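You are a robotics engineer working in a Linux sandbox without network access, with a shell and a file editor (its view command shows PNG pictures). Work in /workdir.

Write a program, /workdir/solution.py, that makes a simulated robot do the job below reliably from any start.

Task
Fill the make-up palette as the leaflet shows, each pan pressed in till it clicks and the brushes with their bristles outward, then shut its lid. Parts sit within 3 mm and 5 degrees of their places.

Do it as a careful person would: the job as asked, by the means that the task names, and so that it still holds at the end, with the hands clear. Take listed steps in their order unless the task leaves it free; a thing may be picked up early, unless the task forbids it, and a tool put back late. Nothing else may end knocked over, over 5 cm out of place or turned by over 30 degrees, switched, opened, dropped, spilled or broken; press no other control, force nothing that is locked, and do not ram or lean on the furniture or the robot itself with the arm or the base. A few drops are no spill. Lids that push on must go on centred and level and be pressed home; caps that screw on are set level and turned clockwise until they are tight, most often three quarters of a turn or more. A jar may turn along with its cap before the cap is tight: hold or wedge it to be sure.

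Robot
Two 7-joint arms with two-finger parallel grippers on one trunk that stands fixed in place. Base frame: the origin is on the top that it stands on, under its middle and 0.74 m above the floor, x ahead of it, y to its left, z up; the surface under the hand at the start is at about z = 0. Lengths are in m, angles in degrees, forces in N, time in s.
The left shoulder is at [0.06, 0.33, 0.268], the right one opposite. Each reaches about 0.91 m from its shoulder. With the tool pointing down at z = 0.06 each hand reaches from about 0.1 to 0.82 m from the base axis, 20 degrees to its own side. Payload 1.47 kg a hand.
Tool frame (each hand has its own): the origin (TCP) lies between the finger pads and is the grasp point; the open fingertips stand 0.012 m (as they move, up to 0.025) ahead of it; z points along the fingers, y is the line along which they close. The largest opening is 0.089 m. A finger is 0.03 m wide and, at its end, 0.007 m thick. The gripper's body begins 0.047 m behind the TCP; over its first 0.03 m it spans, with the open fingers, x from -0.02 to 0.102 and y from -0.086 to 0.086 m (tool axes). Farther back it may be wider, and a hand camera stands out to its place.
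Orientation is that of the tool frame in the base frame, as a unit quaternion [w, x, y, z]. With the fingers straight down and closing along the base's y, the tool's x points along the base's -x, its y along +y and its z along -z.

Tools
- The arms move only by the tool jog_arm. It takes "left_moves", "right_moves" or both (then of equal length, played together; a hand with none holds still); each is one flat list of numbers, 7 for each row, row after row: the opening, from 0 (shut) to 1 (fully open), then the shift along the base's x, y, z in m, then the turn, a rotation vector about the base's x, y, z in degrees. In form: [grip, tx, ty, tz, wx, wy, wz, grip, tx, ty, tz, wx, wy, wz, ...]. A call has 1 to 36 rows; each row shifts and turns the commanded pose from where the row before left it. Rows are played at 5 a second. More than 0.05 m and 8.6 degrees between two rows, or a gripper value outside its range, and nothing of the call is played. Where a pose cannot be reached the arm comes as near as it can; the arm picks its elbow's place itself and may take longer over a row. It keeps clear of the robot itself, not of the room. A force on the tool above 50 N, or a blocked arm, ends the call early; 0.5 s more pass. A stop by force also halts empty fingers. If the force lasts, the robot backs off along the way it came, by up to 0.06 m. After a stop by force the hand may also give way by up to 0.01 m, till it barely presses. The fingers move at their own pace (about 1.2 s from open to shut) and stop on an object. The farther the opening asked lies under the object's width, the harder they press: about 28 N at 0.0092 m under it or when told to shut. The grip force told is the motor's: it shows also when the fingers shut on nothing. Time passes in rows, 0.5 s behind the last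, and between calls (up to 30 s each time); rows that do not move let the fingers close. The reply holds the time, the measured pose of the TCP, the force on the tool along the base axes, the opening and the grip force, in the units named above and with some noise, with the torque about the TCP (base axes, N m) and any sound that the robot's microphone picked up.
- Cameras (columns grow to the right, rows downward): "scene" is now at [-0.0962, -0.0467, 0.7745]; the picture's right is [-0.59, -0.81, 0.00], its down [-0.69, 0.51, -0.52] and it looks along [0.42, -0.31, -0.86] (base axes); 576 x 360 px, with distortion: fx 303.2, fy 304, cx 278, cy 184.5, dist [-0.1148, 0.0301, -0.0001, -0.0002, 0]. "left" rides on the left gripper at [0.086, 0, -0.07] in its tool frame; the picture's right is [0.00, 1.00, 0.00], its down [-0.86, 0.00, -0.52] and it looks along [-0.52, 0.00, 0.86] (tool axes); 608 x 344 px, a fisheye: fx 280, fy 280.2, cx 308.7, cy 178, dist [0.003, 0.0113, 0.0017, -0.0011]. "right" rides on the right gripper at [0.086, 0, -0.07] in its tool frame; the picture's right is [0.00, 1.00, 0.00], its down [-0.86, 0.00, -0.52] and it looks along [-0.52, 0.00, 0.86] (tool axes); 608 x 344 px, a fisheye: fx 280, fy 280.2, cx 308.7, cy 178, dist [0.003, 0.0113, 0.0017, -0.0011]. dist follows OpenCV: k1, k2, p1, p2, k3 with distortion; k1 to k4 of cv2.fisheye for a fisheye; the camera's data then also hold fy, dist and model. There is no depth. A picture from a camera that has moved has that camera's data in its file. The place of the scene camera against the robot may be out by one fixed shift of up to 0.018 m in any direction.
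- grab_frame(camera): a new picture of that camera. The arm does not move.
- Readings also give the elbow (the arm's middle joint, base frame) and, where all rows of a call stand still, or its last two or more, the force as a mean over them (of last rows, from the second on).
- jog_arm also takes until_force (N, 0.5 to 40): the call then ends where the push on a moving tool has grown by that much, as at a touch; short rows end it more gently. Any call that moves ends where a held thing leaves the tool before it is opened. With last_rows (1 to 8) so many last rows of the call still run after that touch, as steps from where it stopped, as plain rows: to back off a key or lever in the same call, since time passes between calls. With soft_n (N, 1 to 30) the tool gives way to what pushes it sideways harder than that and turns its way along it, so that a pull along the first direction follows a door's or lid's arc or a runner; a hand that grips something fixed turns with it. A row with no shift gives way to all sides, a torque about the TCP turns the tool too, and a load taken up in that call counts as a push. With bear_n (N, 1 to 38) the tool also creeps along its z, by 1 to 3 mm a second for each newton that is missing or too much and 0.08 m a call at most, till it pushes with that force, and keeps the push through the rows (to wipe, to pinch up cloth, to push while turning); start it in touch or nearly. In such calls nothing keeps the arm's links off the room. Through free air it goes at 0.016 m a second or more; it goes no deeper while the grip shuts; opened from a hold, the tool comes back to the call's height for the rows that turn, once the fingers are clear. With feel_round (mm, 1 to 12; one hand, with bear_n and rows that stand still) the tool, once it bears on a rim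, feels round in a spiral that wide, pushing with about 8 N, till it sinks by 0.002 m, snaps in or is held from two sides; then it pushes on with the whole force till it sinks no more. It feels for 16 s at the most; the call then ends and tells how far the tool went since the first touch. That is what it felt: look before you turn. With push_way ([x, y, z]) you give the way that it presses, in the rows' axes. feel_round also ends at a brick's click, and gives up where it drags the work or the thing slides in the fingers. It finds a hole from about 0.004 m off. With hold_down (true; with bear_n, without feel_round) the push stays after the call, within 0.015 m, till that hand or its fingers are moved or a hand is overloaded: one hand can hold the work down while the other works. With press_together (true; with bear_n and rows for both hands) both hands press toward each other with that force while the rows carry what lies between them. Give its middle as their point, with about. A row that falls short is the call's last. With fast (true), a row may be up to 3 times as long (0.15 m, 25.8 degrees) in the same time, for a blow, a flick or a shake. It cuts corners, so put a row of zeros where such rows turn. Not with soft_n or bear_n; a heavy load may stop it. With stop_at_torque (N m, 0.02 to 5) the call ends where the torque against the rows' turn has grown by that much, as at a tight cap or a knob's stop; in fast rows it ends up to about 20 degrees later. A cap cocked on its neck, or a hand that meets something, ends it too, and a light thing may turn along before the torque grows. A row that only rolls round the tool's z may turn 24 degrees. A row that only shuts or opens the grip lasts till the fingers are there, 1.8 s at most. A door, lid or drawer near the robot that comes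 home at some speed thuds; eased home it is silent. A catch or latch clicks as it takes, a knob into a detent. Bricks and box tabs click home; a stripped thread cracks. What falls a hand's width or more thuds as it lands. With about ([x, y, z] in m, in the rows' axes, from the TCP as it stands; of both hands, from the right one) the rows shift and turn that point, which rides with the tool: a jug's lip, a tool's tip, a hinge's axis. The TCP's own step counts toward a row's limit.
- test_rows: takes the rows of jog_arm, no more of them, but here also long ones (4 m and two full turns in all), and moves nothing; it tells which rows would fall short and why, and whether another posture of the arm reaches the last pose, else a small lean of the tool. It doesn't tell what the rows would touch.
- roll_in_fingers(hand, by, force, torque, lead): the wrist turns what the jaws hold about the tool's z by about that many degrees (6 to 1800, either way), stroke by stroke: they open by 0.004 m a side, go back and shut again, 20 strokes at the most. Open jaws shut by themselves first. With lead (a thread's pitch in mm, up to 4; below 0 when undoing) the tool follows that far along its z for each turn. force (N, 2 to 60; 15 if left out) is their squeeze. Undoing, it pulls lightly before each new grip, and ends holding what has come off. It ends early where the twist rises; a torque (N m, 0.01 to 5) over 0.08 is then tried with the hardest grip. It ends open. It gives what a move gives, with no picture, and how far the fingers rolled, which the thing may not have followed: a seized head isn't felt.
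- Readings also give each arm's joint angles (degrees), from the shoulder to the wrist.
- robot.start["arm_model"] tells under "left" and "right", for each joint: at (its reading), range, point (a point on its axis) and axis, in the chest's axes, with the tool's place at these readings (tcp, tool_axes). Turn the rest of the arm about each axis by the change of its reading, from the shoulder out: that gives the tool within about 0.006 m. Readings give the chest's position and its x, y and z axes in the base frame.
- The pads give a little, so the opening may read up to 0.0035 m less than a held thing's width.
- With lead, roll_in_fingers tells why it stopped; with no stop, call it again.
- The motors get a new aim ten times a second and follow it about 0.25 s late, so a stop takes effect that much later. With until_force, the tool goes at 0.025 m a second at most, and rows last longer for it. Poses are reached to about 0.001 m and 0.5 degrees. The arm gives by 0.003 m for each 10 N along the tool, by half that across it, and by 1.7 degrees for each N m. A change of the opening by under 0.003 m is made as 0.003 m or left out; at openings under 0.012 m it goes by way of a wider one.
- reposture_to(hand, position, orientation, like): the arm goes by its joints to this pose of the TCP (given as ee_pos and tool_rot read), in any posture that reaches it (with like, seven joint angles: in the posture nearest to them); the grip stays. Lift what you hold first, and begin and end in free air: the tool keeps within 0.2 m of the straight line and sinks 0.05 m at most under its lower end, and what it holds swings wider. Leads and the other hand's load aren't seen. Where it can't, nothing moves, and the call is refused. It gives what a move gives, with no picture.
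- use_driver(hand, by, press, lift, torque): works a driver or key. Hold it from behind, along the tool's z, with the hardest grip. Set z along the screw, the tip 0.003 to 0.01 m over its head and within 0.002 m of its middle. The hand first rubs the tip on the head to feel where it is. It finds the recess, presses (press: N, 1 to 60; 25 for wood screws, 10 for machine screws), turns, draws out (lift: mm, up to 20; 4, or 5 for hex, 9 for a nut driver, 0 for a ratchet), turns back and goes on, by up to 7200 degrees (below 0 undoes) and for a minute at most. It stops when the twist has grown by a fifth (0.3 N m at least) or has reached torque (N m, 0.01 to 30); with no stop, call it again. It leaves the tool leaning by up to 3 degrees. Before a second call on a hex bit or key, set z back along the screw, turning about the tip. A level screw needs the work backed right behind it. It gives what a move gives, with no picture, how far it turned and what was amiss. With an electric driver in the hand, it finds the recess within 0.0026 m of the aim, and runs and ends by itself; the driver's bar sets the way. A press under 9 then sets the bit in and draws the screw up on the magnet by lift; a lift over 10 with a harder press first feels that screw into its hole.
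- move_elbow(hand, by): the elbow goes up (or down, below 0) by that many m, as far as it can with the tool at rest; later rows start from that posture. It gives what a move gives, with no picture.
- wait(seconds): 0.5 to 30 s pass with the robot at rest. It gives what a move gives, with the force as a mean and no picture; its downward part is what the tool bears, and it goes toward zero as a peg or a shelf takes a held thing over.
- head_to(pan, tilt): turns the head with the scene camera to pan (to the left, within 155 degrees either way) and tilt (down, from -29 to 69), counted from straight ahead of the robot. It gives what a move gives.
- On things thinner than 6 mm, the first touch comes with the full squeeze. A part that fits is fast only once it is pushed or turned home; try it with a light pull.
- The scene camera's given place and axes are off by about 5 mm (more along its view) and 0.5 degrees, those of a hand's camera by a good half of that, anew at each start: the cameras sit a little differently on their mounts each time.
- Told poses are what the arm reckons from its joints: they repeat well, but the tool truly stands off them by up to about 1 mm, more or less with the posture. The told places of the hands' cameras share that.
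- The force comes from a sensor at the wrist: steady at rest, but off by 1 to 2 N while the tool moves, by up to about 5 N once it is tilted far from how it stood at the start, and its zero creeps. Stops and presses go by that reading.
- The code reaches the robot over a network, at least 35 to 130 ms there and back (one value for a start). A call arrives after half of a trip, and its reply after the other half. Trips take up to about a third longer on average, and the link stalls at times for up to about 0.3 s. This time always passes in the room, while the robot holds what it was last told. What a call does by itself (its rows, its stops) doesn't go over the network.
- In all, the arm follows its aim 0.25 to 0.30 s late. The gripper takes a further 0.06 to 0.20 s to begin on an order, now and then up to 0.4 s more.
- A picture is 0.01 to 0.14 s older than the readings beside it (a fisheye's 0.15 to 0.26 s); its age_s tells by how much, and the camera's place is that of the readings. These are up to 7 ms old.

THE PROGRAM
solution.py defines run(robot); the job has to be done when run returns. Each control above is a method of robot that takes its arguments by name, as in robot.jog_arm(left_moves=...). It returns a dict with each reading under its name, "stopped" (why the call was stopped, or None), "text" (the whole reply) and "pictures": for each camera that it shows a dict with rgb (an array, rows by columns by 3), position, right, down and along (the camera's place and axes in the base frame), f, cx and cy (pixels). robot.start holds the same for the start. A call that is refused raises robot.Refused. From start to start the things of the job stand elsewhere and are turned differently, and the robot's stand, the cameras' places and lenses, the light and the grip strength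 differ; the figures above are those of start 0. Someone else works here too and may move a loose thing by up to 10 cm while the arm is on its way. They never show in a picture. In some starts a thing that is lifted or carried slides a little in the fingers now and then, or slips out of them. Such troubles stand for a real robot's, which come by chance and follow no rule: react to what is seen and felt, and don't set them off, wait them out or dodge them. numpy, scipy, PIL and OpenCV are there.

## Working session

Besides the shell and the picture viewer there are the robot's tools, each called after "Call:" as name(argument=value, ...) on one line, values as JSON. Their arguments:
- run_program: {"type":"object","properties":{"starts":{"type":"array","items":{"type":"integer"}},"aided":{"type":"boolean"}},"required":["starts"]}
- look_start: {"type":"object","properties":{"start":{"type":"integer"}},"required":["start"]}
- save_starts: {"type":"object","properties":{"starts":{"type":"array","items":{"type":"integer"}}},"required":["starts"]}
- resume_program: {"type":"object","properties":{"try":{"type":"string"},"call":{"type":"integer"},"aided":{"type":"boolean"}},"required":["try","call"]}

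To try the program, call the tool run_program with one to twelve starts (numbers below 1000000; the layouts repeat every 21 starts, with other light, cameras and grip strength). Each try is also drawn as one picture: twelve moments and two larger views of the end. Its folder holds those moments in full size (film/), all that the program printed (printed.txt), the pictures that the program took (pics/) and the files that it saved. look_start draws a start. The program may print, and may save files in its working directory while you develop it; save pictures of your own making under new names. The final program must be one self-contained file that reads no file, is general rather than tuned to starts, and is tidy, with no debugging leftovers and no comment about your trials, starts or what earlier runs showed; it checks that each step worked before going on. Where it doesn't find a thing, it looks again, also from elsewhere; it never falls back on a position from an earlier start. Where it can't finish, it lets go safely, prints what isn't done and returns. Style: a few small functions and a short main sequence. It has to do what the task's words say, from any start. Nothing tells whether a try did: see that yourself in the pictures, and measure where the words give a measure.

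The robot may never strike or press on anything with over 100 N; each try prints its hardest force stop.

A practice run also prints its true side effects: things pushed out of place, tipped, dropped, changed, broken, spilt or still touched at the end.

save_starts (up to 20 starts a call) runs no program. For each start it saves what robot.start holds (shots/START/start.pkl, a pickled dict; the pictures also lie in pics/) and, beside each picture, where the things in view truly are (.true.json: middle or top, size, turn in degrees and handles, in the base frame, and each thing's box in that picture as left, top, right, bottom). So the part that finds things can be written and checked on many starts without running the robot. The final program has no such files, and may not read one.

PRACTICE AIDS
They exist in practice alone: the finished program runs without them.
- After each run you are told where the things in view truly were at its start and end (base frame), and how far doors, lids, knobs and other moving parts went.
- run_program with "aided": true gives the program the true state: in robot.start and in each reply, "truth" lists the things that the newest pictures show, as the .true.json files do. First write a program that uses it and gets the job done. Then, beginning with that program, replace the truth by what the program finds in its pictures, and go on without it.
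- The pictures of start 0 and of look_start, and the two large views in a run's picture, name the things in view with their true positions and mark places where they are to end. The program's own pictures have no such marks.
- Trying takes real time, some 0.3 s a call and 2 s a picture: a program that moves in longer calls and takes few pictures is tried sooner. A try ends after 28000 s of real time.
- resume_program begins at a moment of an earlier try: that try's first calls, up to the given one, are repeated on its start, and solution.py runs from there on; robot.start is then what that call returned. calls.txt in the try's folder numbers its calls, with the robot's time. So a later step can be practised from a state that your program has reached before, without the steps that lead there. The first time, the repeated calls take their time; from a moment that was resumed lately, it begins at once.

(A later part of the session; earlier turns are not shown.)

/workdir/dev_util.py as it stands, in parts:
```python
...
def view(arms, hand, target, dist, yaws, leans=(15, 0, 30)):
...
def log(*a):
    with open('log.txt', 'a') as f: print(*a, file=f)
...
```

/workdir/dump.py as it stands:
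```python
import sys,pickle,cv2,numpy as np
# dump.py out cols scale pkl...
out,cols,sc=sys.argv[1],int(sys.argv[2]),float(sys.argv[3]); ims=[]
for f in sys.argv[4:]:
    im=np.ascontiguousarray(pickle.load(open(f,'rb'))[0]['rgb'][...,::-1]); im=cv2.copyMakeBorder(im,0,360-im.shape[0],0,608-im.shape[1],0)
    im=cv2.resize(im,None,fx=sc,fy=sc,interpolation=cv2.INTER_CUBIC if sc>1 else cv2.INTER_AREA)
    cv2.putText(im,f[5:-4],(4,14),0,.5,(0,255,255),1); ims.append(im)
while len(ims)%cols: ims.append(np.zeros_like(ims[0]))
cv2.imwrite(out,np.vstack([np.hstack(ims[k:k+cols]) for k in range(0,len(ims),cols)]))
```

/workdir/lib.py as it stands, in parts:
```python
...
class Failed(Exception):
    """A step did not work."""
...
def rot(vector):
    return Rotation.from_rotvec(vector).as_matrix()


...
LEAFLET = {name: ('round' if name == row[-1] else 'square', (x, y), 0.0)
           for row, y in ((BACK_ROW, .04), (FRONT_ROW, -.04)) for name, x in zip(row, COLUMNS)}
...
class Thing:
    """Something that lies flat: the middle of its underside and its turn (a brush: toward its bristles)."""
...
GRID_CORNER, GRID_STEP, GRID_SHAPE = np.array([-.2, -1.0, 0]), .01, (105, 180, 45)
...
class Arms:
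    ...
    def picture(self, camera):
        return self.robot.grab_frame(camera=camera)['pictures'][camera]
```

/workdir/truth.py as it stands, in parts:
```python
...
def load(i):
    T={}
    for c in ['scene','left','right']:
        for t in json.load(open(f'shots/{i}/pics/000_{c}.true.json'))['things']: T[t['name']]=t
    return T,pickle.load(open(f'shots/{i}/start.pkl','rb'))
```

View /workdir/pics/m.png

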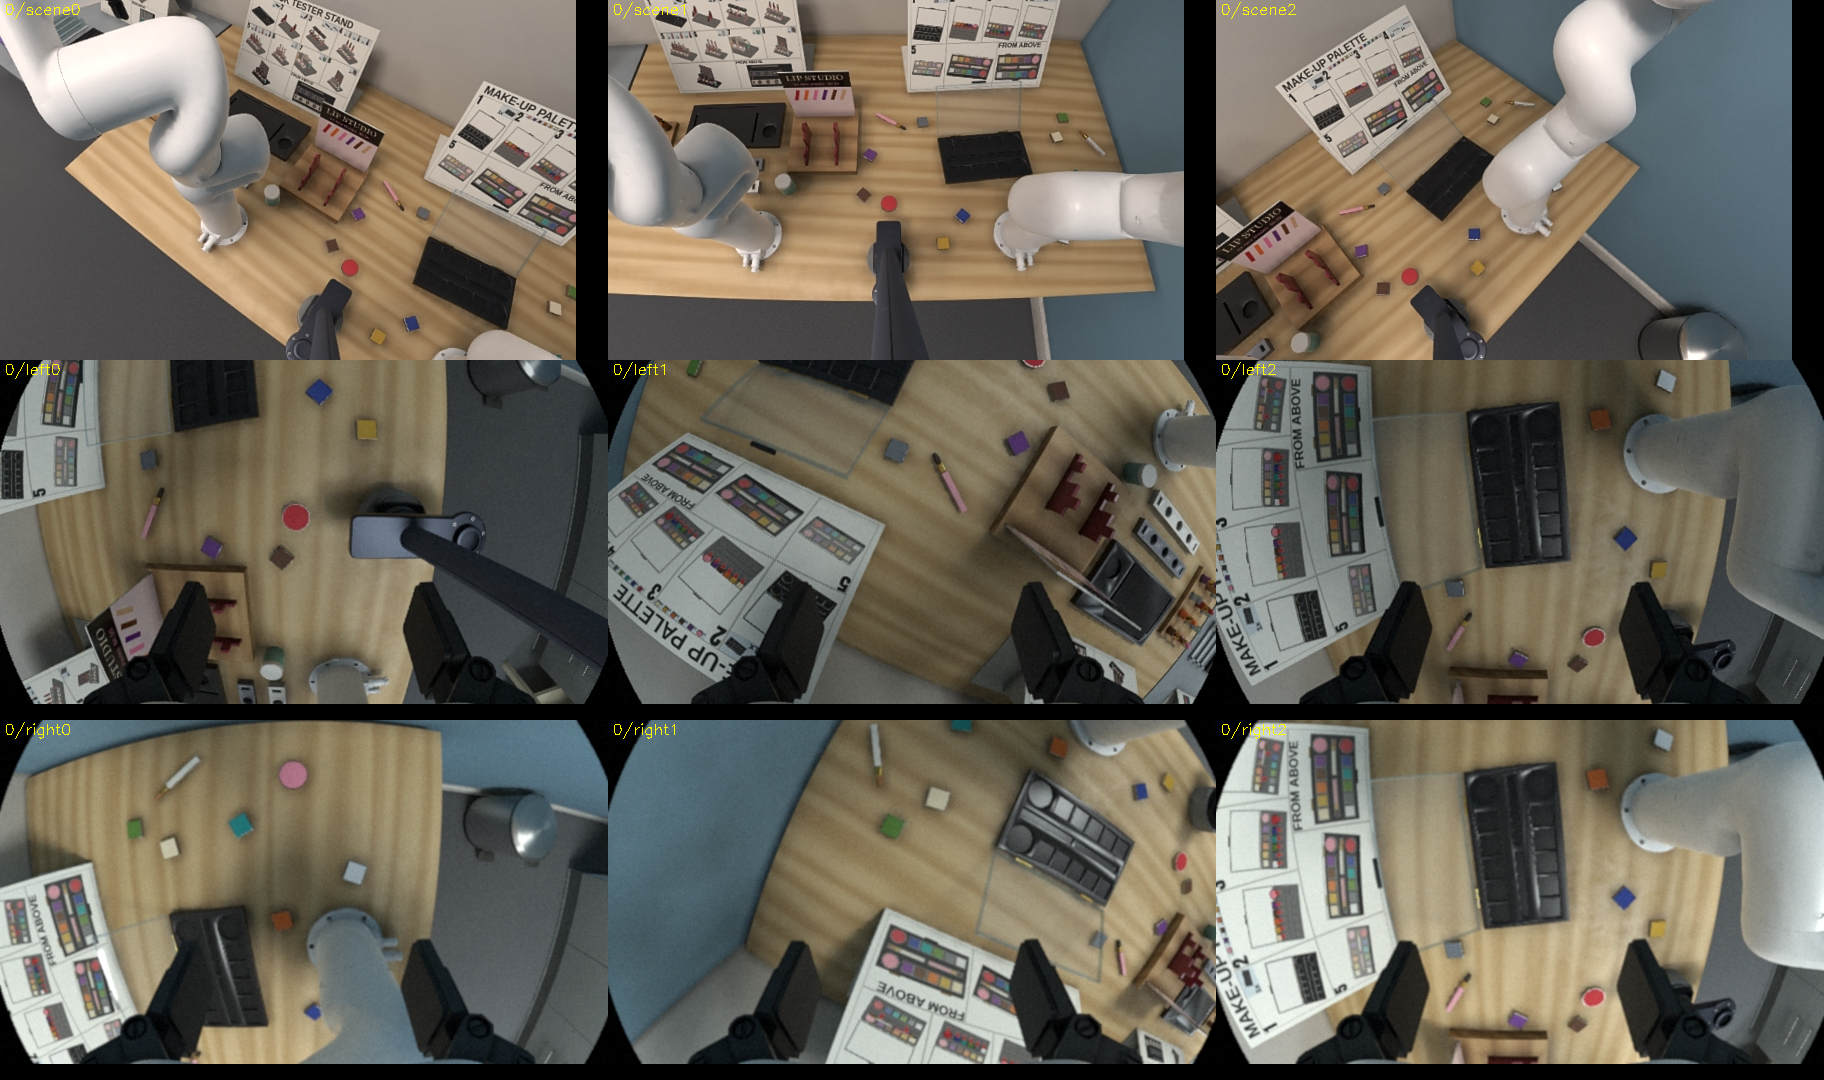

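View /workdir/pics/lay.png

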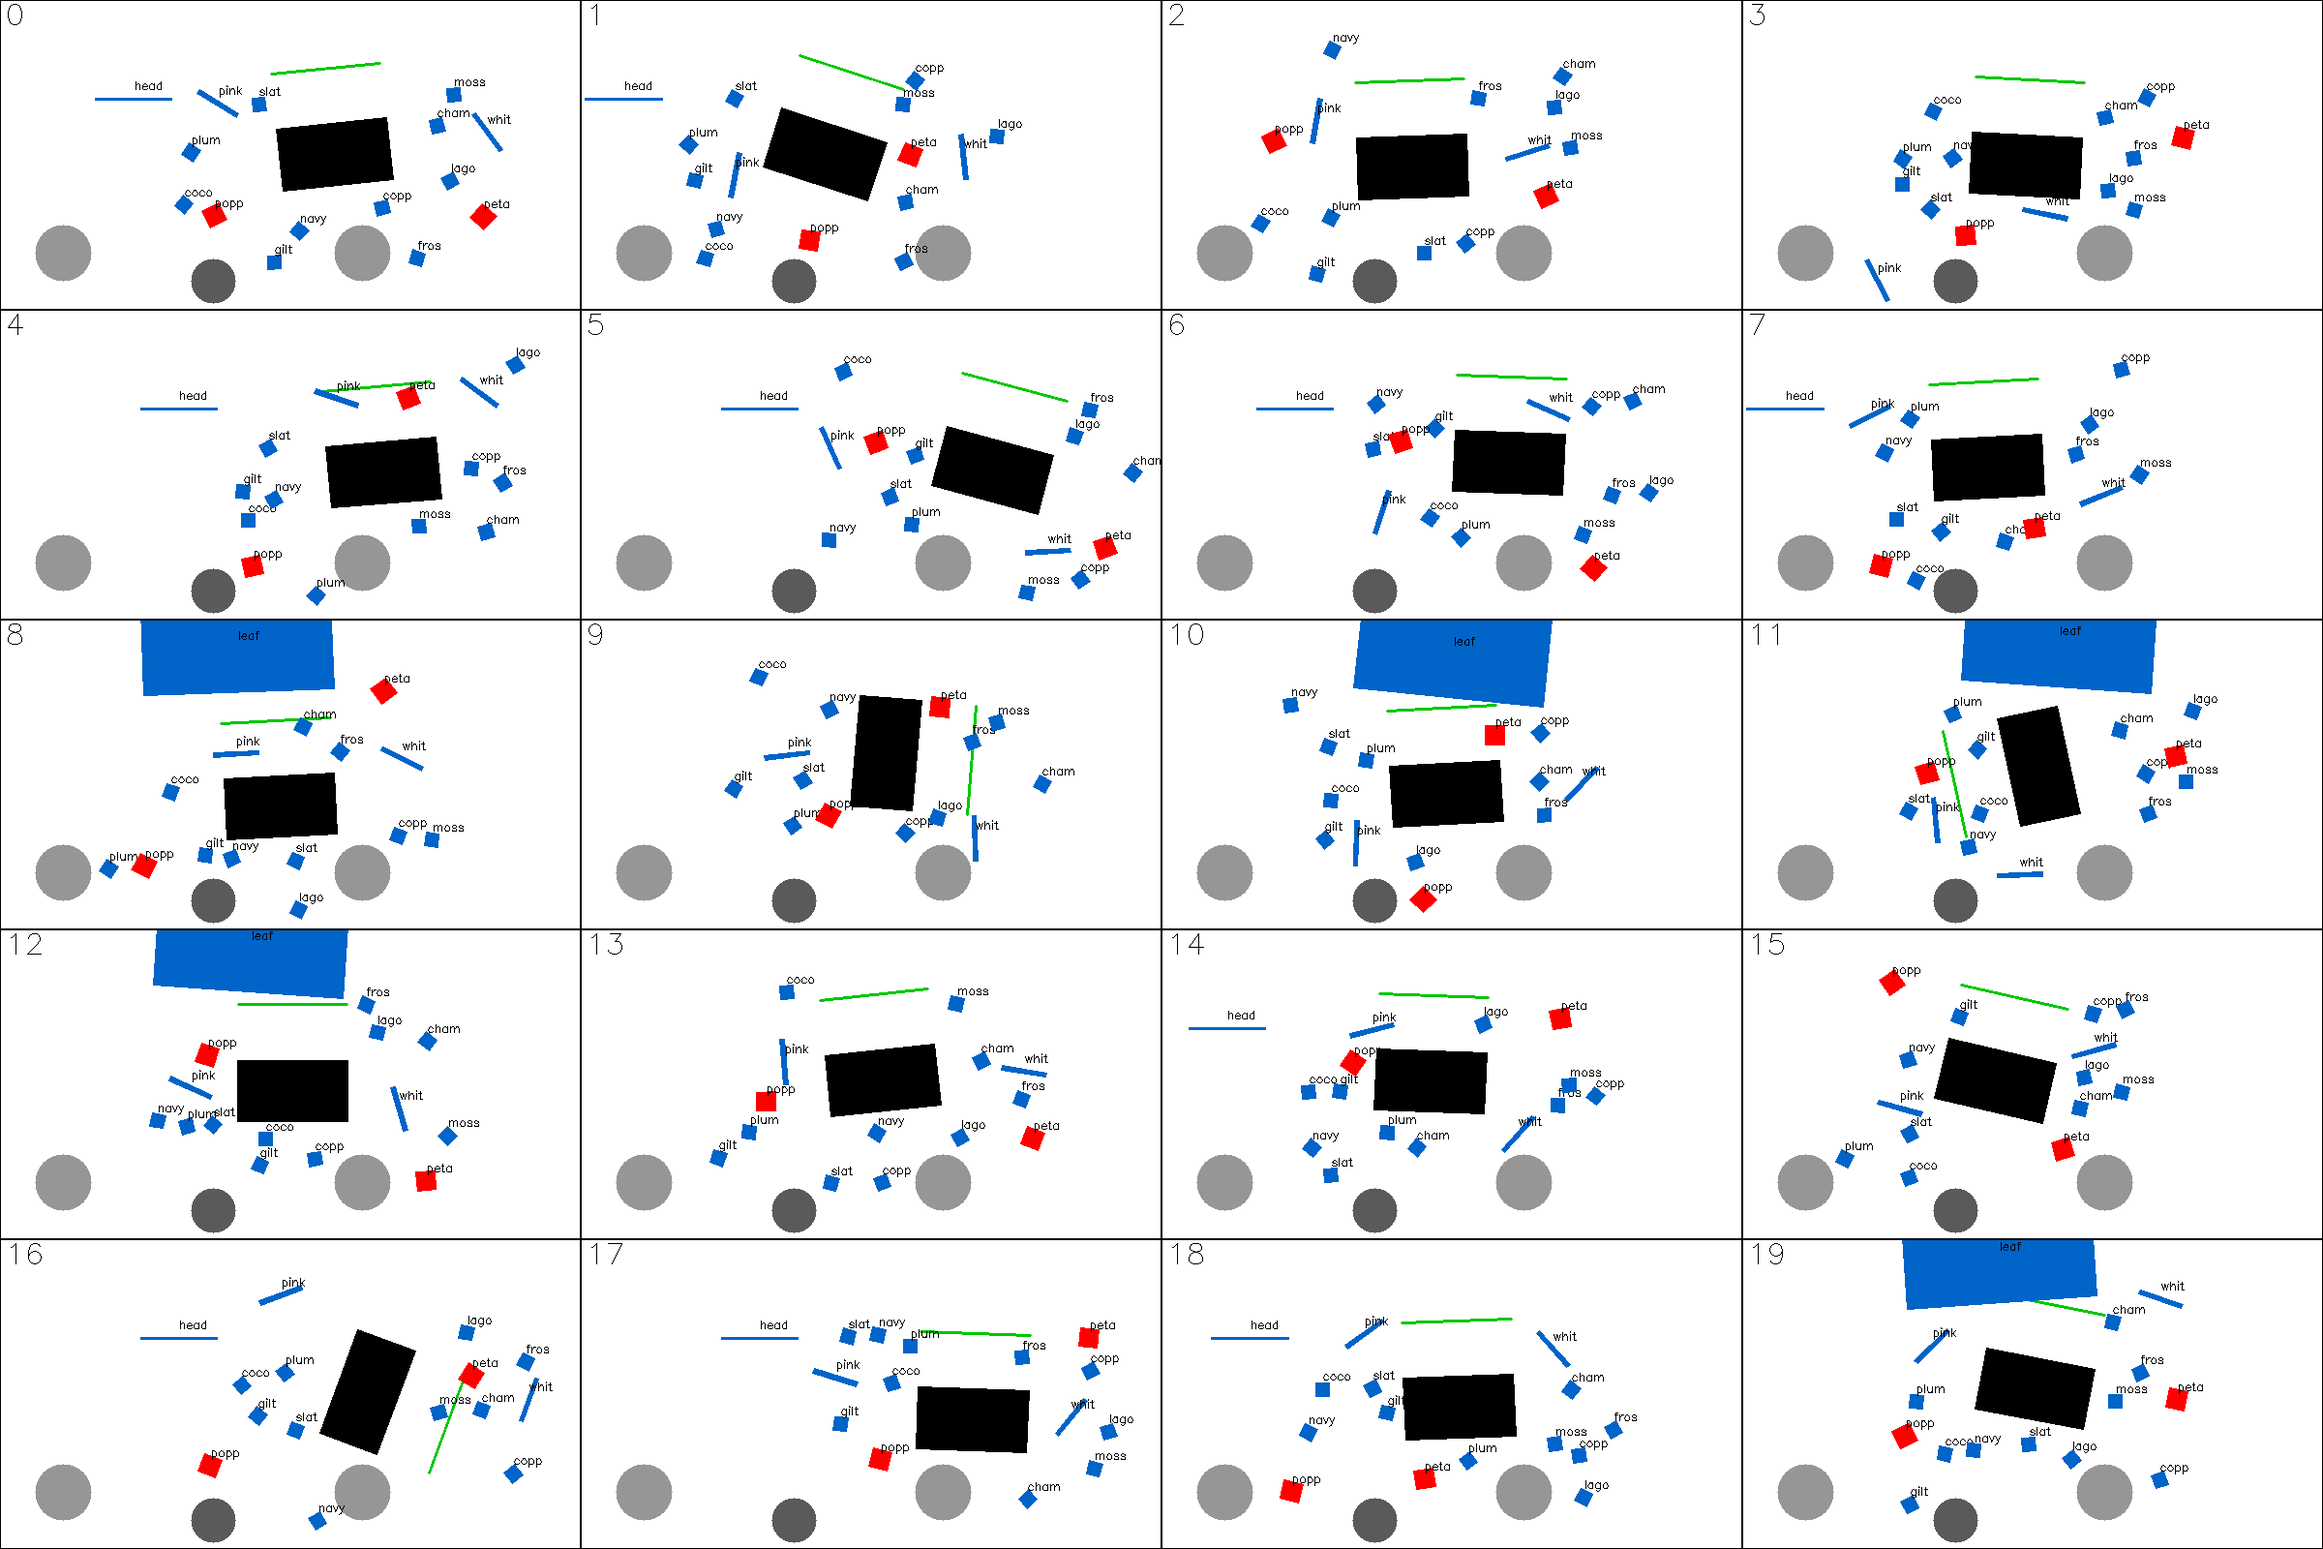

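```bash
cd /workdir && cat dev_run.py util.py; python3 -c "
import pickle
for i in range(20):
    T=pickle.load(open(f'data/{i}/truth.pkl','rb'))
    print(i,len(T),[ (k[:22],v['centre'][:2],v.get('yaw')) for k,v in T.items() if 'leaflet' in k or k=='make-up palette'], T['header card']['centre'][:2] if 'header card' in T else None)
"
```

```text
def run(robot):
    t0 = time.time()
    w, a = begin(robot, True)
    for k, (pan, tilt) in enumerate(((35, 62), (0, 69), (-45, 62))):
        a.note(robot.head_to(pan=pan, tilt=tilt)); save('scene%d' % k, a, 'scene')
    c = TRUTH['make-up palette']['centre']; first = dict(TRUTH); high = w.field; rng = np.random.default_rng(int(abs(c[0] * 1e3)))
    def tryview(name, *args, **kw):
        try:
            if view(a, h, *args, **kw): save(name, a, h)
        except Failed as e: print(name, e)
    for h, s in (('right', -1), ('left', 1)):
        w.field = high
        for k, (x, y, yaws) in enumerate(((.12, .22, (180, 150, 210, 90, -90)), (.42, .22, (0, 30, -30)), (.27, 0, (90, -90, 120, -120)))):
            tryview('%s%d' % (h, k), (x, max(c[1] + s * y, w.wall + .12), 0), .42, yaws)
        truth_world(w); y0 = np.degrees(w.palette.yaw)
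        for k, yaw in enumerate((90, 180, 270, 0)):
            tryview('cal_%s%d' % (h, k), w.palette.foot, .25, (y0 + yaw, y0 + yaw + 25, y0 + yaw - 25), leans=(0, 15, 30))
        a.jog(h, opening=.045); n = 0
        for name in rng.permutation(sorted(w.parts)):
            part = w.parts[name]
            if (part.foot[1] - c[1]) * s < 0 or n >= 3: continue
            lean = np.radians(rng.choice([0, 0, 0, 30, 45])); R = tool_axes(part.yaw + rng.integers(2) * np.pi, lean)
            r = w.reach(h, [(part.foot + .021 * Z - .085 * R[:, 2], R)], hand_spheres(.045))
            if r and r[0] < 2:
                try: a.travel(h, r[1]); save('part_%s_%s' % (h, name.split()[0]), a, h); n += 1
                except Failed as e: print(name, e)
        a.park(h)
    print('real', round(time.time() - t0), extra(a.reading))
    pickle.dump({**TRUTH, **first}, open('truth.pkl', 'wb'))
import numpy as np, cv2, time, pickle
from scipy.spatial.transform import Rotation as Rot
def quat2R(q): return Rot.from_quat([q[1],q[2],q[3],q[0]]).as_matrix()
def Rdown(yaw=0,pitch=0):
    # yaw: degrees about base z; pitch: about tool y
    return Rot.from_euler('z',yaw,degrees=True).as_matrix()@np.diag([-1.,1,-1])@Rot.from_euler('y',pitch,degrees=True).as_matrix()
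class Arm:
    def __init__(s,robot): s.r=robot; s.last=robot.start; s.grip={'left':1.,'right':1.}; s.n=0
    def pose(s,h): return np.array(s.last[h+'_ee_pos']),quat2R(s.last[h+'_tool_rot'])
    def move(s,h,p,R=None,grip=None,step=0.045,**kw):
        p0,R0=s.pose(h)
        if R is None: R=R0
        if grip is not None: s.grip[h]=grip
        d=np.array(p)-p0; w=np.degrees(Rot.from_matrix(R@R0.T).as_rotvec())
        n=max(1,int(np.ceil(max(np.linalg.norm(d)/step,np.linalg.norm(w)/8))))
        k=n
        while k>0:
            m=min(k,36); k-=m
            s.last=getattr(s.r,'jog_arm')(**{h+'_moves':[float(x) for x in [s.grip[h],*(d/n),*(w/n)]]*m},**kw)
        return s.last
    def shot(s,cam,name=None):
        r=s.r.grab_frame(camera=cam); p=r['pictures'][cam]
        if name:
            pickle.dump((p,{k:v for k,v in s.last.items() if k!='pictures'},r.get('truth')),open(name+'.pkl','wb')); cv2.imwrite(name+'.png',p['rgb'][...,::-1])
        return p
def project(c,P):
    P=np.asarray(P,float); d=P-np.array(c['position'])
    x,y,z=d@np.array(c['right']),d@np.array(c['down']),d@np.array(c['along'])
    k=c['dist']
    if c['model']=='fisheye':
        r=np.hypot(x,y); t=np.arctan2(r,z); t2=t*t
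        s=t*(1+t2*(k[0]+t2*(k[1]+t2*(k[2]+t2*k[3]))))/np.maximum(r,1e-9); u,v=x*s,y*s
    else:
        x,y=x/z,y/z; r2=x*x+y*y; g=1+r2*(k[0]+r2*(k[1]+r2*k[4]))
        u=x*g+2*k[2]*x*y+k[3]*(r2+2*x*x); v=y*g+k[2]*(r2+2*y*y)+2*k[3]*x*y
    return np.stack([c['cx']+c['f']*u,c['cy']+c['fy']*v],-1)
def plane_view(c,o,u,v,w,h,res):
    a,b=np.meshgrid((np.arange(int(w/res))+.5)*res-w/2,(np.arange(int(h/res))+.5)*res-h/2)
    m=project(c,np.array(o)+a[...,None]*np.array(u)+b[...,None]*np.array(v)).astype(np.float32)
    return cv2.remap(c['rgb'],m[...,0],m[...,1],cv2.INTER_CUBIC)
def brief(r,h):
    extra={k:v for k,v in r.items() if not k.startswith(('left_','right_','chest','head','text','truth','pictures','clock','right joints','left joints')) and v is not None}
    return f"t={r['clock']} p={r[h+'_ee_pos']} F={r[h+'_force']} M={r[h+'_moment']} w={r[h+'_width']} gf={r[h+'_gripper_force']} {extra}"
def jog(a,h,rows,**kw):
    a.last=a.r.jog_arm(**{h+'_moves':[float(x) for r in rows for x in r]},**kw); a.grip[h]=rows[-1][0]; return a.last
def go(a,h,p,R=None,grip=None):
    a.move(h,p,R,grip); e1=np.array(p)-a.pose(h)[0]; a.move(h,p,R); e2=np.array(p)-a.pose(h)[0]
    if VERB: print('  go',np.round(e1*1e3,1),np.round(e2*1e3,1))
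VERB=True
def tr(a,name):
    return [t for t in a.r.grab_frame(camera='right')['truth'] if t['name'].startswith(name)][0]
def rep(a,h,q,tag=''):
    P,R=link_frames(h,q); x,y,z,w=Rot.from_matrix(R[0,7]).as_quat(); t0=a.last['clock']; t=time.time(); q0=to_q(h,a.last[h+'_joint angles'])
    try: a.last=a.r.reposture_to(hand=h,position=P[0,7].tolist(),orientation=[w,x,y,z],like=to_reading(h,q).tolist())
    except a.r.Refused as e: print(tag,'refused',e); return False
    print(tag,'q',np.round(np.degrees(q)).astype(int),'dq',np.round(np.degrees(abs(q-q0).max())),'T',round(a.last['clock']-t0,1),'real',round(time.time()-t,1),'err',np.round(np.array(a.last[h+'_joint angles'])-to_reading(h,q),1),np.round((a.pose(h)[0]-P[0,7])*1e3,1),a.last['stopped'])
    return True
def near(a,h,p,R):
    Q=inverse(h,np.array(p,float),R,np.radians(np.arange(-170,171,1.)))
    return Q[np.argmin((abs(Q-to_q(h,a.last[h+'_joint angles']))*[1,1,1,1,.5,.5,.1]).sum(1))]
0 19 [('make-up palette', [0.279, -0.269], -84.0)] [0.401, 0.175]
1 20 [('make-up palette', [0.278, -0.069], -108.0), ('leaflet', [0.554, -0.003], -88.0)] [0.401, 0.375]
2 20 [('make-up palette', [0.251, -0.084], -88.0), ('leaflet', [0.601, -0.184], -94.0)] [0.401, 0.375]
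3 22 [('make-up palette', [0.254, -0.156], -93.0), ('leaflet', [0.547, -0.209], -88.0)] [0.401, 0.325]
4 20 [('make-up palette', [0.26, -0.377], -85.0), ('leaflet', [0.593, -0.378], -91.0)] [0.401, 0.075]
5 20 [('make-up palette', [0.265, -0.439], -105.0), ('leaflet', [0.62, -0.373], -93.0)] [0.401, 0.075]
6 20 [('make-up palette', [0.282, -0.297], -92.0)] [0.401, 0.175]
7 20 [('make-up palette', [0.271, -0.073], -87.0), ('leaflet', [0.543, 0.071], -84.0)] [0.401, 0.375]
8 19 [('make-up palette', [0.207, -0.149], -87.0), ('leaflet', [0.555, -0.054], -88.0)] None
9 22 [('make-up palette', [0.325, -0.204], 175.0), ('leaflet', [0.603, -0.26], -98.0)] [0.401, 0.275]
10 20 [('make-up palette', [0.235, -0.159], -87.0), ('leaflet', [0.544, -0.174], -96.0)] None
11 20 [('make-up palette', [0.296, -0.185], 12.0), ('leaflet', [0.567, -0.23], -94.0)] [0.401, 0.275]
12 21 [('make-up palette', [0.263, -0.176], -90.0), ('leaflet', [0.578, -0.084], -94.0)] None
13 21 [('make-up palette', [0.286, -0.197], -84.0), ('leaflet', [0.629, -0.231], -89.0)] [0.401, 0.275]
14 22 [('make-up palette', [0.284, -0.124], -92.0), ('leaflet', [0.56, -0.134], -87.0)] [0.401, 0.325]
15 19 [('make-up palette', [0.285, -0.089], -103.0)] [0.401, 0.375]
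16 21 [('make-up palette', [0.282, -0.341], 160.0), ('leaflet', [0.556, -0.51], -89.0)] [0.401, 0.075]
17 21 [('make-up palette', [0.221, -0.395], -92.0), ('leaflet', [0.555, -0.294], -86.0)] [0.401, 0.075]
18 21 [('make-up palette', [0.249, -0.188], -88.0), ('leaflet', [0.601, -0.254], -84.0)] [0.401, 0.275]
19 20 [('make-up palette', [0.289, -0.177], -101.0), ('leaflet', [0.576, -0.097], -86.0)] None
```

```bash
cd /workdir && python3 dump.py pics/m.png 4 0.8 $(for i in $(seq 0 19); do echo data/$i/pre0.pkl; done); python3 -c "
import pickle
p=pickle.load(open('data/0/pre0.pkl','rb'))[0]; print({k:v for k,v in p.items() if k!='rgb'})
p=pickle.load(open('data/0/left0.pkl','rb'))[0]; print({k:v for k,v in p.items() if k!='rgb'})"
```

```text
{'position': array([-9.620e-02, -1.000e-04,  7.622e-01]), 'right': array([-8.e-04, -1.e+00,  0.e+00]), 'down': array([-9.316e-01,  7.000e-04, -3.635e-01]), 'along': array([ 3.635e-01, -3.000e-04, -9.316e-01]), 'f': 303.2, 'cx': 278.0, 'cy': 184.5, 'fy': 304.0, 'dist': array([-1.148e-01,  3.010e-02, -1.000e-04, -2.000e-04,  0.000e+00]), 'model': 'radial', 'age_s': 0.025}
{'position': array([ 0.1205, -0.092 ,  0.417 ]), 'right': array([-1.   , -0.001, -0.006]), 'down': array([-0.0026,  0.96  ,  0.2801]), 'along': array([ 0.0055,  0.2801, -0.96  ]), 'f': 280.0, 'cx': 308.7, 'cy': 178.0, 'fy': 280.2, 'dist': array([ 0.003 ,  0.0113,  0.0017, -0.0011]), 'model': 'fisheye', 'age_s': 0.229}
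```

View /workdir/pics/m.png

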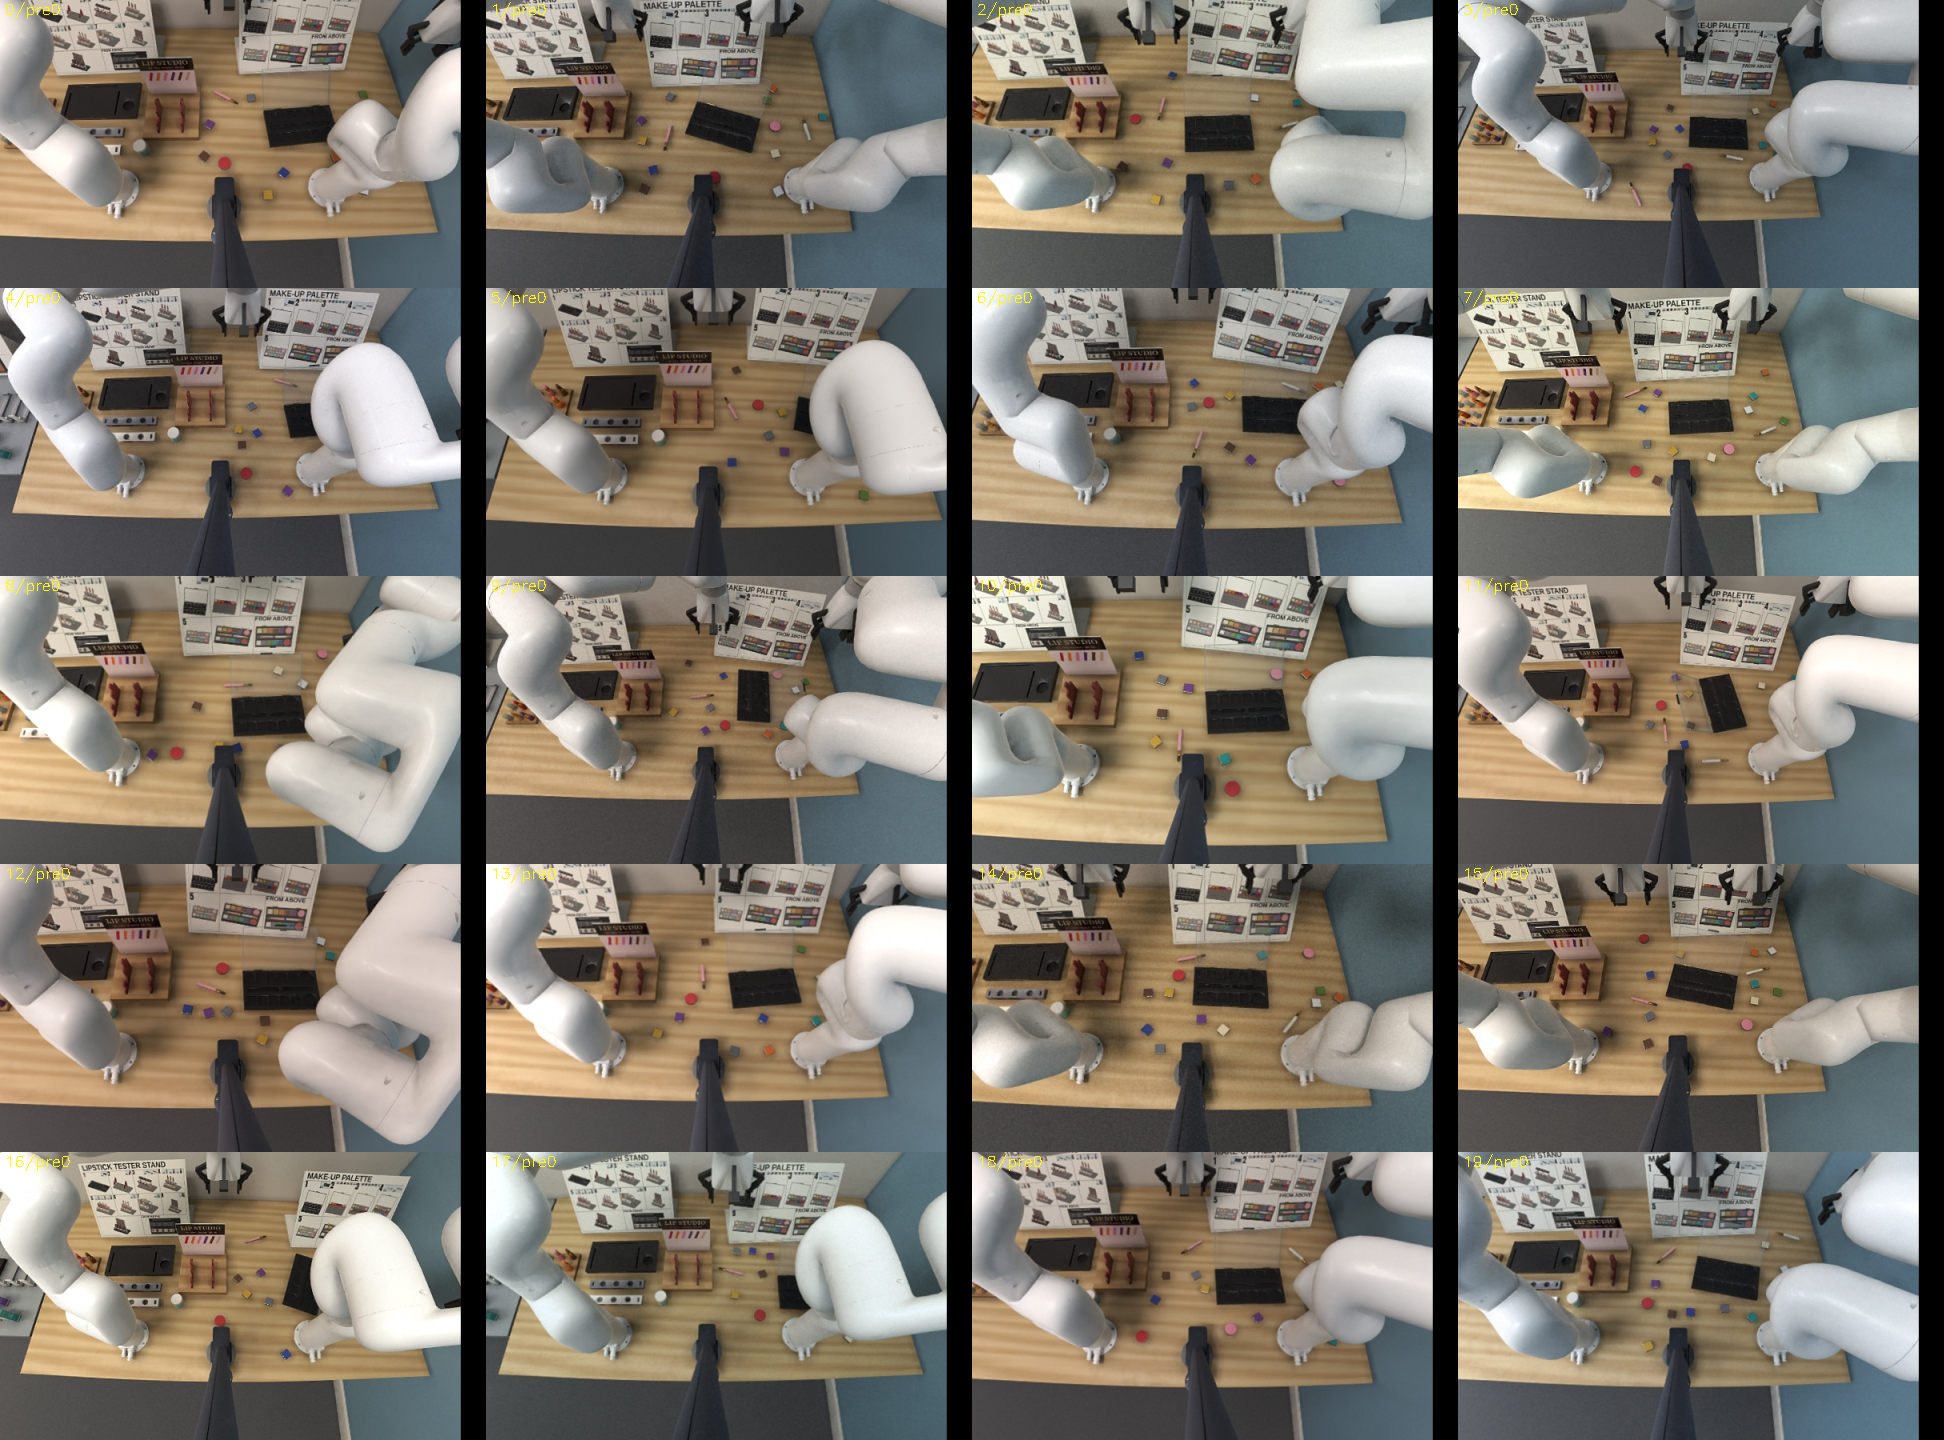

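```bash
cd /workdir && cat > vis0.py <<'EOF'
from lib import *
import pickle, glob, os
class View:
    def __init__(self, picture, mount=np.zeros(6)):
        self.picture = picture
        self.rgb = np.asarray(picture['rgb'])
        axes = np.array([picture[k] for k in ('right', 'down', 'along')]).T
        self.position, self.axes = picture['position'] + axes @ mount[:3], axes @ rot(mount[3:])
    def project(self, points):
        c = self.picture
        x, y, z = np.moveaxis((points - self.position) @ self.axes, -1, 0)
        k, r = c['dist'], np.hypot(x, y) + 1e-9
        angle = np.arctan2(r, z)
        if c['model'] == 'fisheye':
            bent = angle * np.polyval([*k[::-1], 1], angle ** 2)
        else:
            t = np.tan(np.minimum(angle, 1.1))
            bent = t * np.polyval([k[4], k[1], k[0], 1], t ** 2)
        return np.stack([c['cx'] + c['f'] * bent * x / r, c['cy'] + c['fy'] * bent * y / r], -1)
    def sample(self, image, points):
        px = self.project(points).astype(np.float32)
        sh = px.shape[:-1]; px = px.reshape(-1, sh[-1], 2)
        return cv2.remap(image, px, None, cv2.INTER_LINEAR).reshape(sh + image.shape[2:])
def load(i, n):
    p, r, t = pickle.load(open(f'data/{i}/{n}.pkl', 'rb'))
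    return p, r, t
def truth(i):
    T = pickle.load(open(f'data/{i}/truth.pkl', 'rb')); out = {}
    for n, t in T.items():
        if 'size' not in t: continue
        yaw = np.radians(t.get('yaw', 0)); foot = np.array([*t['centre'][:2], t['foot_top_z'][0]]); k = n.split()[0]
        if n == 'make-up palette': out['palette'] = Thing('palette', 'palette', foot, yaw)
        elif n.endswith('eye brush'): out[k + ' brush'] = Thing(k + ' brush', 'brush', foot, yaw)
        elif k in LEAFLET and n.endswith(' pan'): out[k] = Thing(k, LEAFLET[k][0], foot, yaw)
    return out
def grid(x0, x1, y0, y1, res, z):
    gx, gy = np.meshgrid(np.arange(x1, x0, -res), np.arange(y1, y0, -res), indexing='ij')
    return np.stack([gx, gy, np.full(gx.shape, z)], -1)
EOF
cat > t3.py <<'EOF'
from vis0 import *
import sys
rows=[]
for i,n in [(0,'scene1'),(0,'left1'),(4,'left2'),(14,'scene1'),(14,'right1'),(8,'right2'),(3,'left1'),(7,'right1')]:
    v=View(load(i,n)[0]); L=np.log(cv2.GaussianBlur(v.rgb.astype(np.float32),(0,0),1)+8)
    a,b=L[...,0]-L[...,1],L[...,1]-L[...,2]
    ok=(a>-.05)&(a<.5)&(b>.2)&(b<.9)&(L[...,1]>4)
    w=np.median(L[ok],0); D=L-w; a,b,l=D[...,0]-D[...,1],D[...,1]-D[...,2],D[...,1]
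    print(i,n,np.round(np.exp(w)),np.round([w[0]-w[1],w[1]-w[2]],2))
    f=lambda x,s: cv2.applyColorMap(np.clip(128+x/s*128,0,255).astype(np.uint8),cv2.COLORMAP_JET)
    im=np.hstack([v.rgb[...,::-1],f(a,.2),f(b,.4)]); rows.append(cv2.resize(im,(1000,190),interpolation=cv2.INTER_AREA))
cv2.imwrite('pics/m.png',np.vstack([np.hstack(rows[k:k+2]) for k in range(0,8,2)]))
EOF
python3 t3.py
```

```text
0 scene1 [162. 133.  97.] [0.2  0.31]
0 left1 [117. 105.  81.] [0.11 0.26]
4 left2 [184. 159. 121.] [0.14 0.28]
14 scene1 [154. 127.  90.] [0.19 0.34]
14 right1 [146. 122.  86.] [0.18 0.35]
8 right2 [180. 155. 118.] [0.15 0.27]
3 left1 [148. 127.  95.] [0.15 0.29]
7 right1 [183. 156. 112.] [0.16 0.33]
```

View /workdir/pics/m.png

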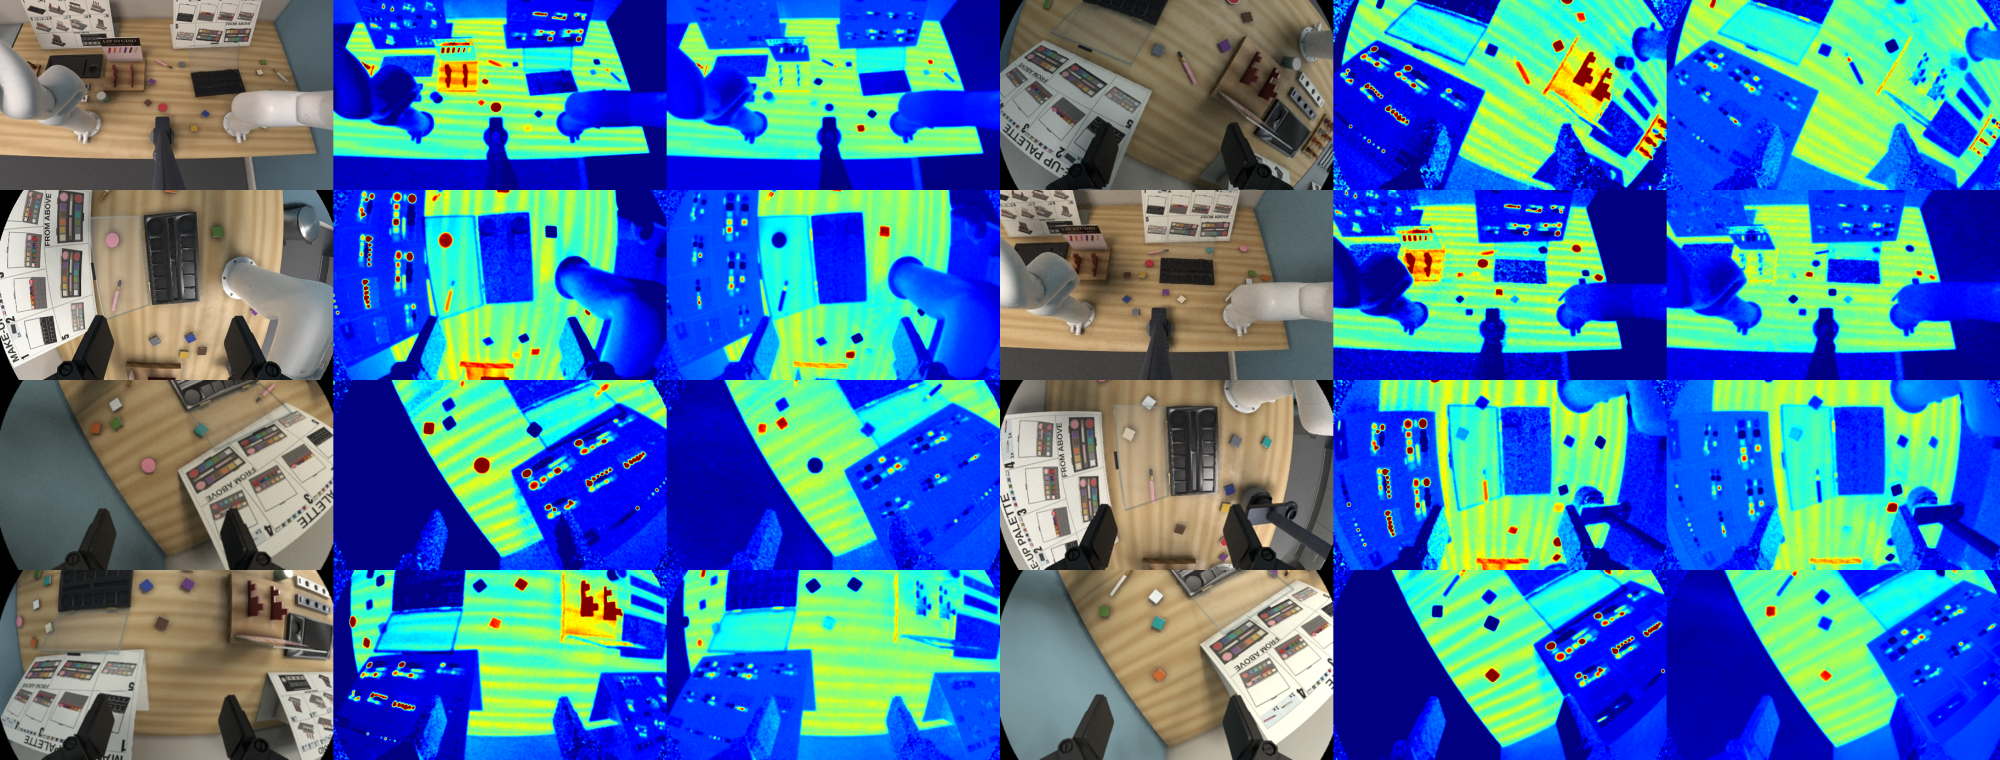

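```bash
cd /workdir && cat > src/e_view.py <<'EOF'


# ---------------------------------------------------------------- pictures

CAMERA_AT = np.array([.086, 0, -.07])
# Logarithms of red, green and blue to lightness, saturation and hue; the wood's grain leaves the hue alone.
TONE = np.float32([(.3, .5, .2), (.45, .44, -.89), (.89, -1.34, .45)])


class View:
    """A picture as tones against the table's wood, with its camera; mount corrects the camera's told place."""

    def __init__(self, picture, mount=np.zeros(6)):
        self.picture, self.mount = picture, mount
        self.told = np.array([picture[axis] for axis in ('right', 'down', 'along')]).T
        self.rgb = cv2.GaussianBlur(np.float32(picture['rgb']), (0, 0), .7)
        tone = np.log(self.rgb + 8) @ TONE.T
        smooth, lit = cv2.blur(tone, (3, 3)), self.rgb[..., 0] > 45
        warm = smooth[lit & (smooth[..., 1] > .2)]
        counts, *edges = np.histogram2d(warm[:, 1], warm[:, 2], 50, ((.2, .7), (-.25, .25)))
        peak = np.unravel_index(ndimage.gaussian_filter(counts, 1.5).argmax(), counts.shape)
        usual = np.median(warm[np.hypot(warm[:, 1] - edges[0][peak[0]], warm[:, 2] - edges[1][peak[1]]) < .06], 0)
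        self.tone, smooth = tone - usual, smooth - usual
        wood = lit & (abs(smooth[..., 1]) < .17) & (abs(smooth[..., 2]) < .04)
        labels = ndimage.label(ndimage.binary_opening(wood, np.ones((3, 3))))[0]
        self.wood = np.float32((np.bincount(labels.ravel()) > 400)[labels] & (labels > 0))

    @property
    def position(self):
        return self.picture['position'] + self.told @ self.mount[:3]

    def project(self, points):
        lens = self.picture
        x, y, z = np.moveaxis((points - self.position) @ self.told @ rot(self.mount[3:]), -1, 0)
        k, radius = lens['dist'], np.hypot(x, y) + 1e-9
        angle = np.arctan2(radius, z)
        if lens['model'] == 'fisheye':
            bent = angle * np.polyval([*k[::-1], 1], np.minimum(angle, 1.5) ** 2)
        else:
            slope = np.tan(np.minimum(angle, 1.1))
            bent = slope * np.polyval([k[4], k[1], k[0], 1], slope ** 2)
        return np.stack([lens['cx'] + lens['f'] * bent * x / radius, lens['cy'] + lens['fy'] * bent * y / radius], -1)

    def sample(self, image, points):
        return pixels_at(image, self.project(points))


def pixels_at(image, pixels):
    """The image at fractional pixels; zero outside it."""
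    values = cv2.remap(image, np.float32(pixels).reshape(len(pixels), -1, 2), None, cv2.INTER_LINEAR)
    return values.reshape(pixels.shape[:-1] + image.shape[2:])


def grid(corner, step, shape):
    return corner + step * np.moveaxis(np.indices(shape), 0, -1)


def find_wall(views):
    """The y of the wall on the right, where the table's wood ends."""
    table = grid(np.array([-.08, -1.1, 0]), .004, (170, 200, 1))[:, :, 0]
    wood = np.max([view.sample(view.wood, table) for view in views], 0) > .5
    rows = wood.sum(1) > 10
    if rows.sum() < 10:
        raise Failed('the table is not in view')
    return np.percentile(table[0, wood[rows].argmax(1), 1], 10)


def find_heights(views):
    """How high things may stand: all is free from the lowest point up through which the table has been seen."""
    voxels = grid(GRID_CORNER, GRID_STEP, GRID_SHAPE)
    free = np.any([view.sample(view.wood, voxels) > .9 for view in views], 0)
    heights = np.where(free.any(2), free.argmax(2), GRID_SHAPE[2]) * GRID_STEP
    return heights
EOF
cat src/[a-z]_*.py > lib.py
cat > vis0.py <<'EOF'
from lib import *
import pickle, glob, os
def load(i, n):
    return pickle.load(open(f'data/{i}/{n}.pkl', 'rb'))
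def things(T):
    out = {}
    for t in (T.values() if isinstance(T, dict) else T):
        n = t['name']
        if 'size' not in t: continue
        yaw = np.radians(t.get('yaw', 0)); foot = np.array([*t['centre'][:2], t['foot_top_z'][0]]); k = n.split()[0]
        if n == 'make-up palette': out['palette'] = Thing('palette', 'palette', foot, yaw)
        elif n.endswith('eye brush'): out[k + ' brush'] = Thing(k + ' brush', 'brush', foot, yaw)
        elif k in LEAFLET and n.endswith(' pan'): out[k] = Thing(k, LEAFLET[k][0], foot, yaw)
    return out
def raw(i): return pickle.load(open(f'data/{i}/truth.pkl', 'rb'))
def truth(i): return things(raw(i))
def views(i, *pats):
    return [View(pickle.load(open(f, 'rb'))[0]) for p in pats for f in sorted(glob.glob(f'data/{i}/{p}.pkl'))]
def mont(ims, cols, out='pics/m.png'):
    ims = list(ims)
    while len(ims) % cols: ims.append(np.zeros_like(ims[0]))
    cv2.imwrite(out, np.vstack([np.hstack(ims[k:k + cols]) for k in range(0, len(ims), cols)]))
EOF
cat > t3.py <<'EOF'
from vis0 import *
import time
ims=[]
for i in range(20):
    T=raw(i); hy=T['header card']['centre'][1]-.86 if 'header card' in T else np.nan
    t=time.time()
    w=[find_wall(views(i,p)) for p in ('pre0','pre1','pre[01]','scene?','right?')]
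    H=find_heights(views(i,'scene?','left?','right?','cal*'))
    print(i,np.round(hy,3),np.round((np.array(w)-(w[-1] if hy!=hy else hy))*1000),round(w[-1],3),round(time.time()-t,1))
    im=cv2.applyColorMap(np.uint8(np.clip(H/.45*255,0,255)),cv2.COLORMAP_TURBO); im[H==0]=255
    im=cv2.resize(im[::-1,::-1],None,fx=2.5,fy=2.5,interpolation=cv2.INTER_NEAREST); cv2.putText(im,str(i),(4,20),0,.7,(0,0,0),2); ims.append(im)
mont(ims,4)
EOF
python3 t3.py
```

```text
0 -0.685 [ -7. -11. -11. -11.   1.] -0.684 1.0
1 -0.485 [17.  9.  9.  9.  1.] -0.484 0.9
2 -0.485 [ 1.  1.  1. -3.  5.] -0.48 0.9
3 -0.535 [ 7. -1. -1. -1. -1.] -0.536 0.9
4 -0.785 [-3. -3. -3. -3.  1.] -0.784 0.8
5 -0.785 [-3.  5. -3. -7.  1.] -0.784 0.8
6 -0.685 [1. 5. 1. 1. 1.] -0.684 1.0
7 -0.485 [-11. -11. -11. -11.   1.] -0.484 0.9
8 nan [ 32. 142.  29. -20.   0.] -0.536 1.0
9 -0.585 [17.  5.  6.  9.  5.] -0.58 1.0
10 nan [ 0. -4.  0.  0.  0.] -0.536 1.0
11 -0.585 [17. 13. 13. 13. -3.] -0.588 1.0Traceback (most recent call last):
  File "/workdir/t3.py", line 7, in <module>
    w=[find_wall(views(i,p)) for p in ('pre0','pre1','pre[01]','scene?','right?')]
       ~~~~~~~~~^^^^^^^^^^^^
  File "/workdir/lib.py", line 499, in find_wall
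    raise Failed('the table is not in view')
lib.Failed: the table is not in view
```

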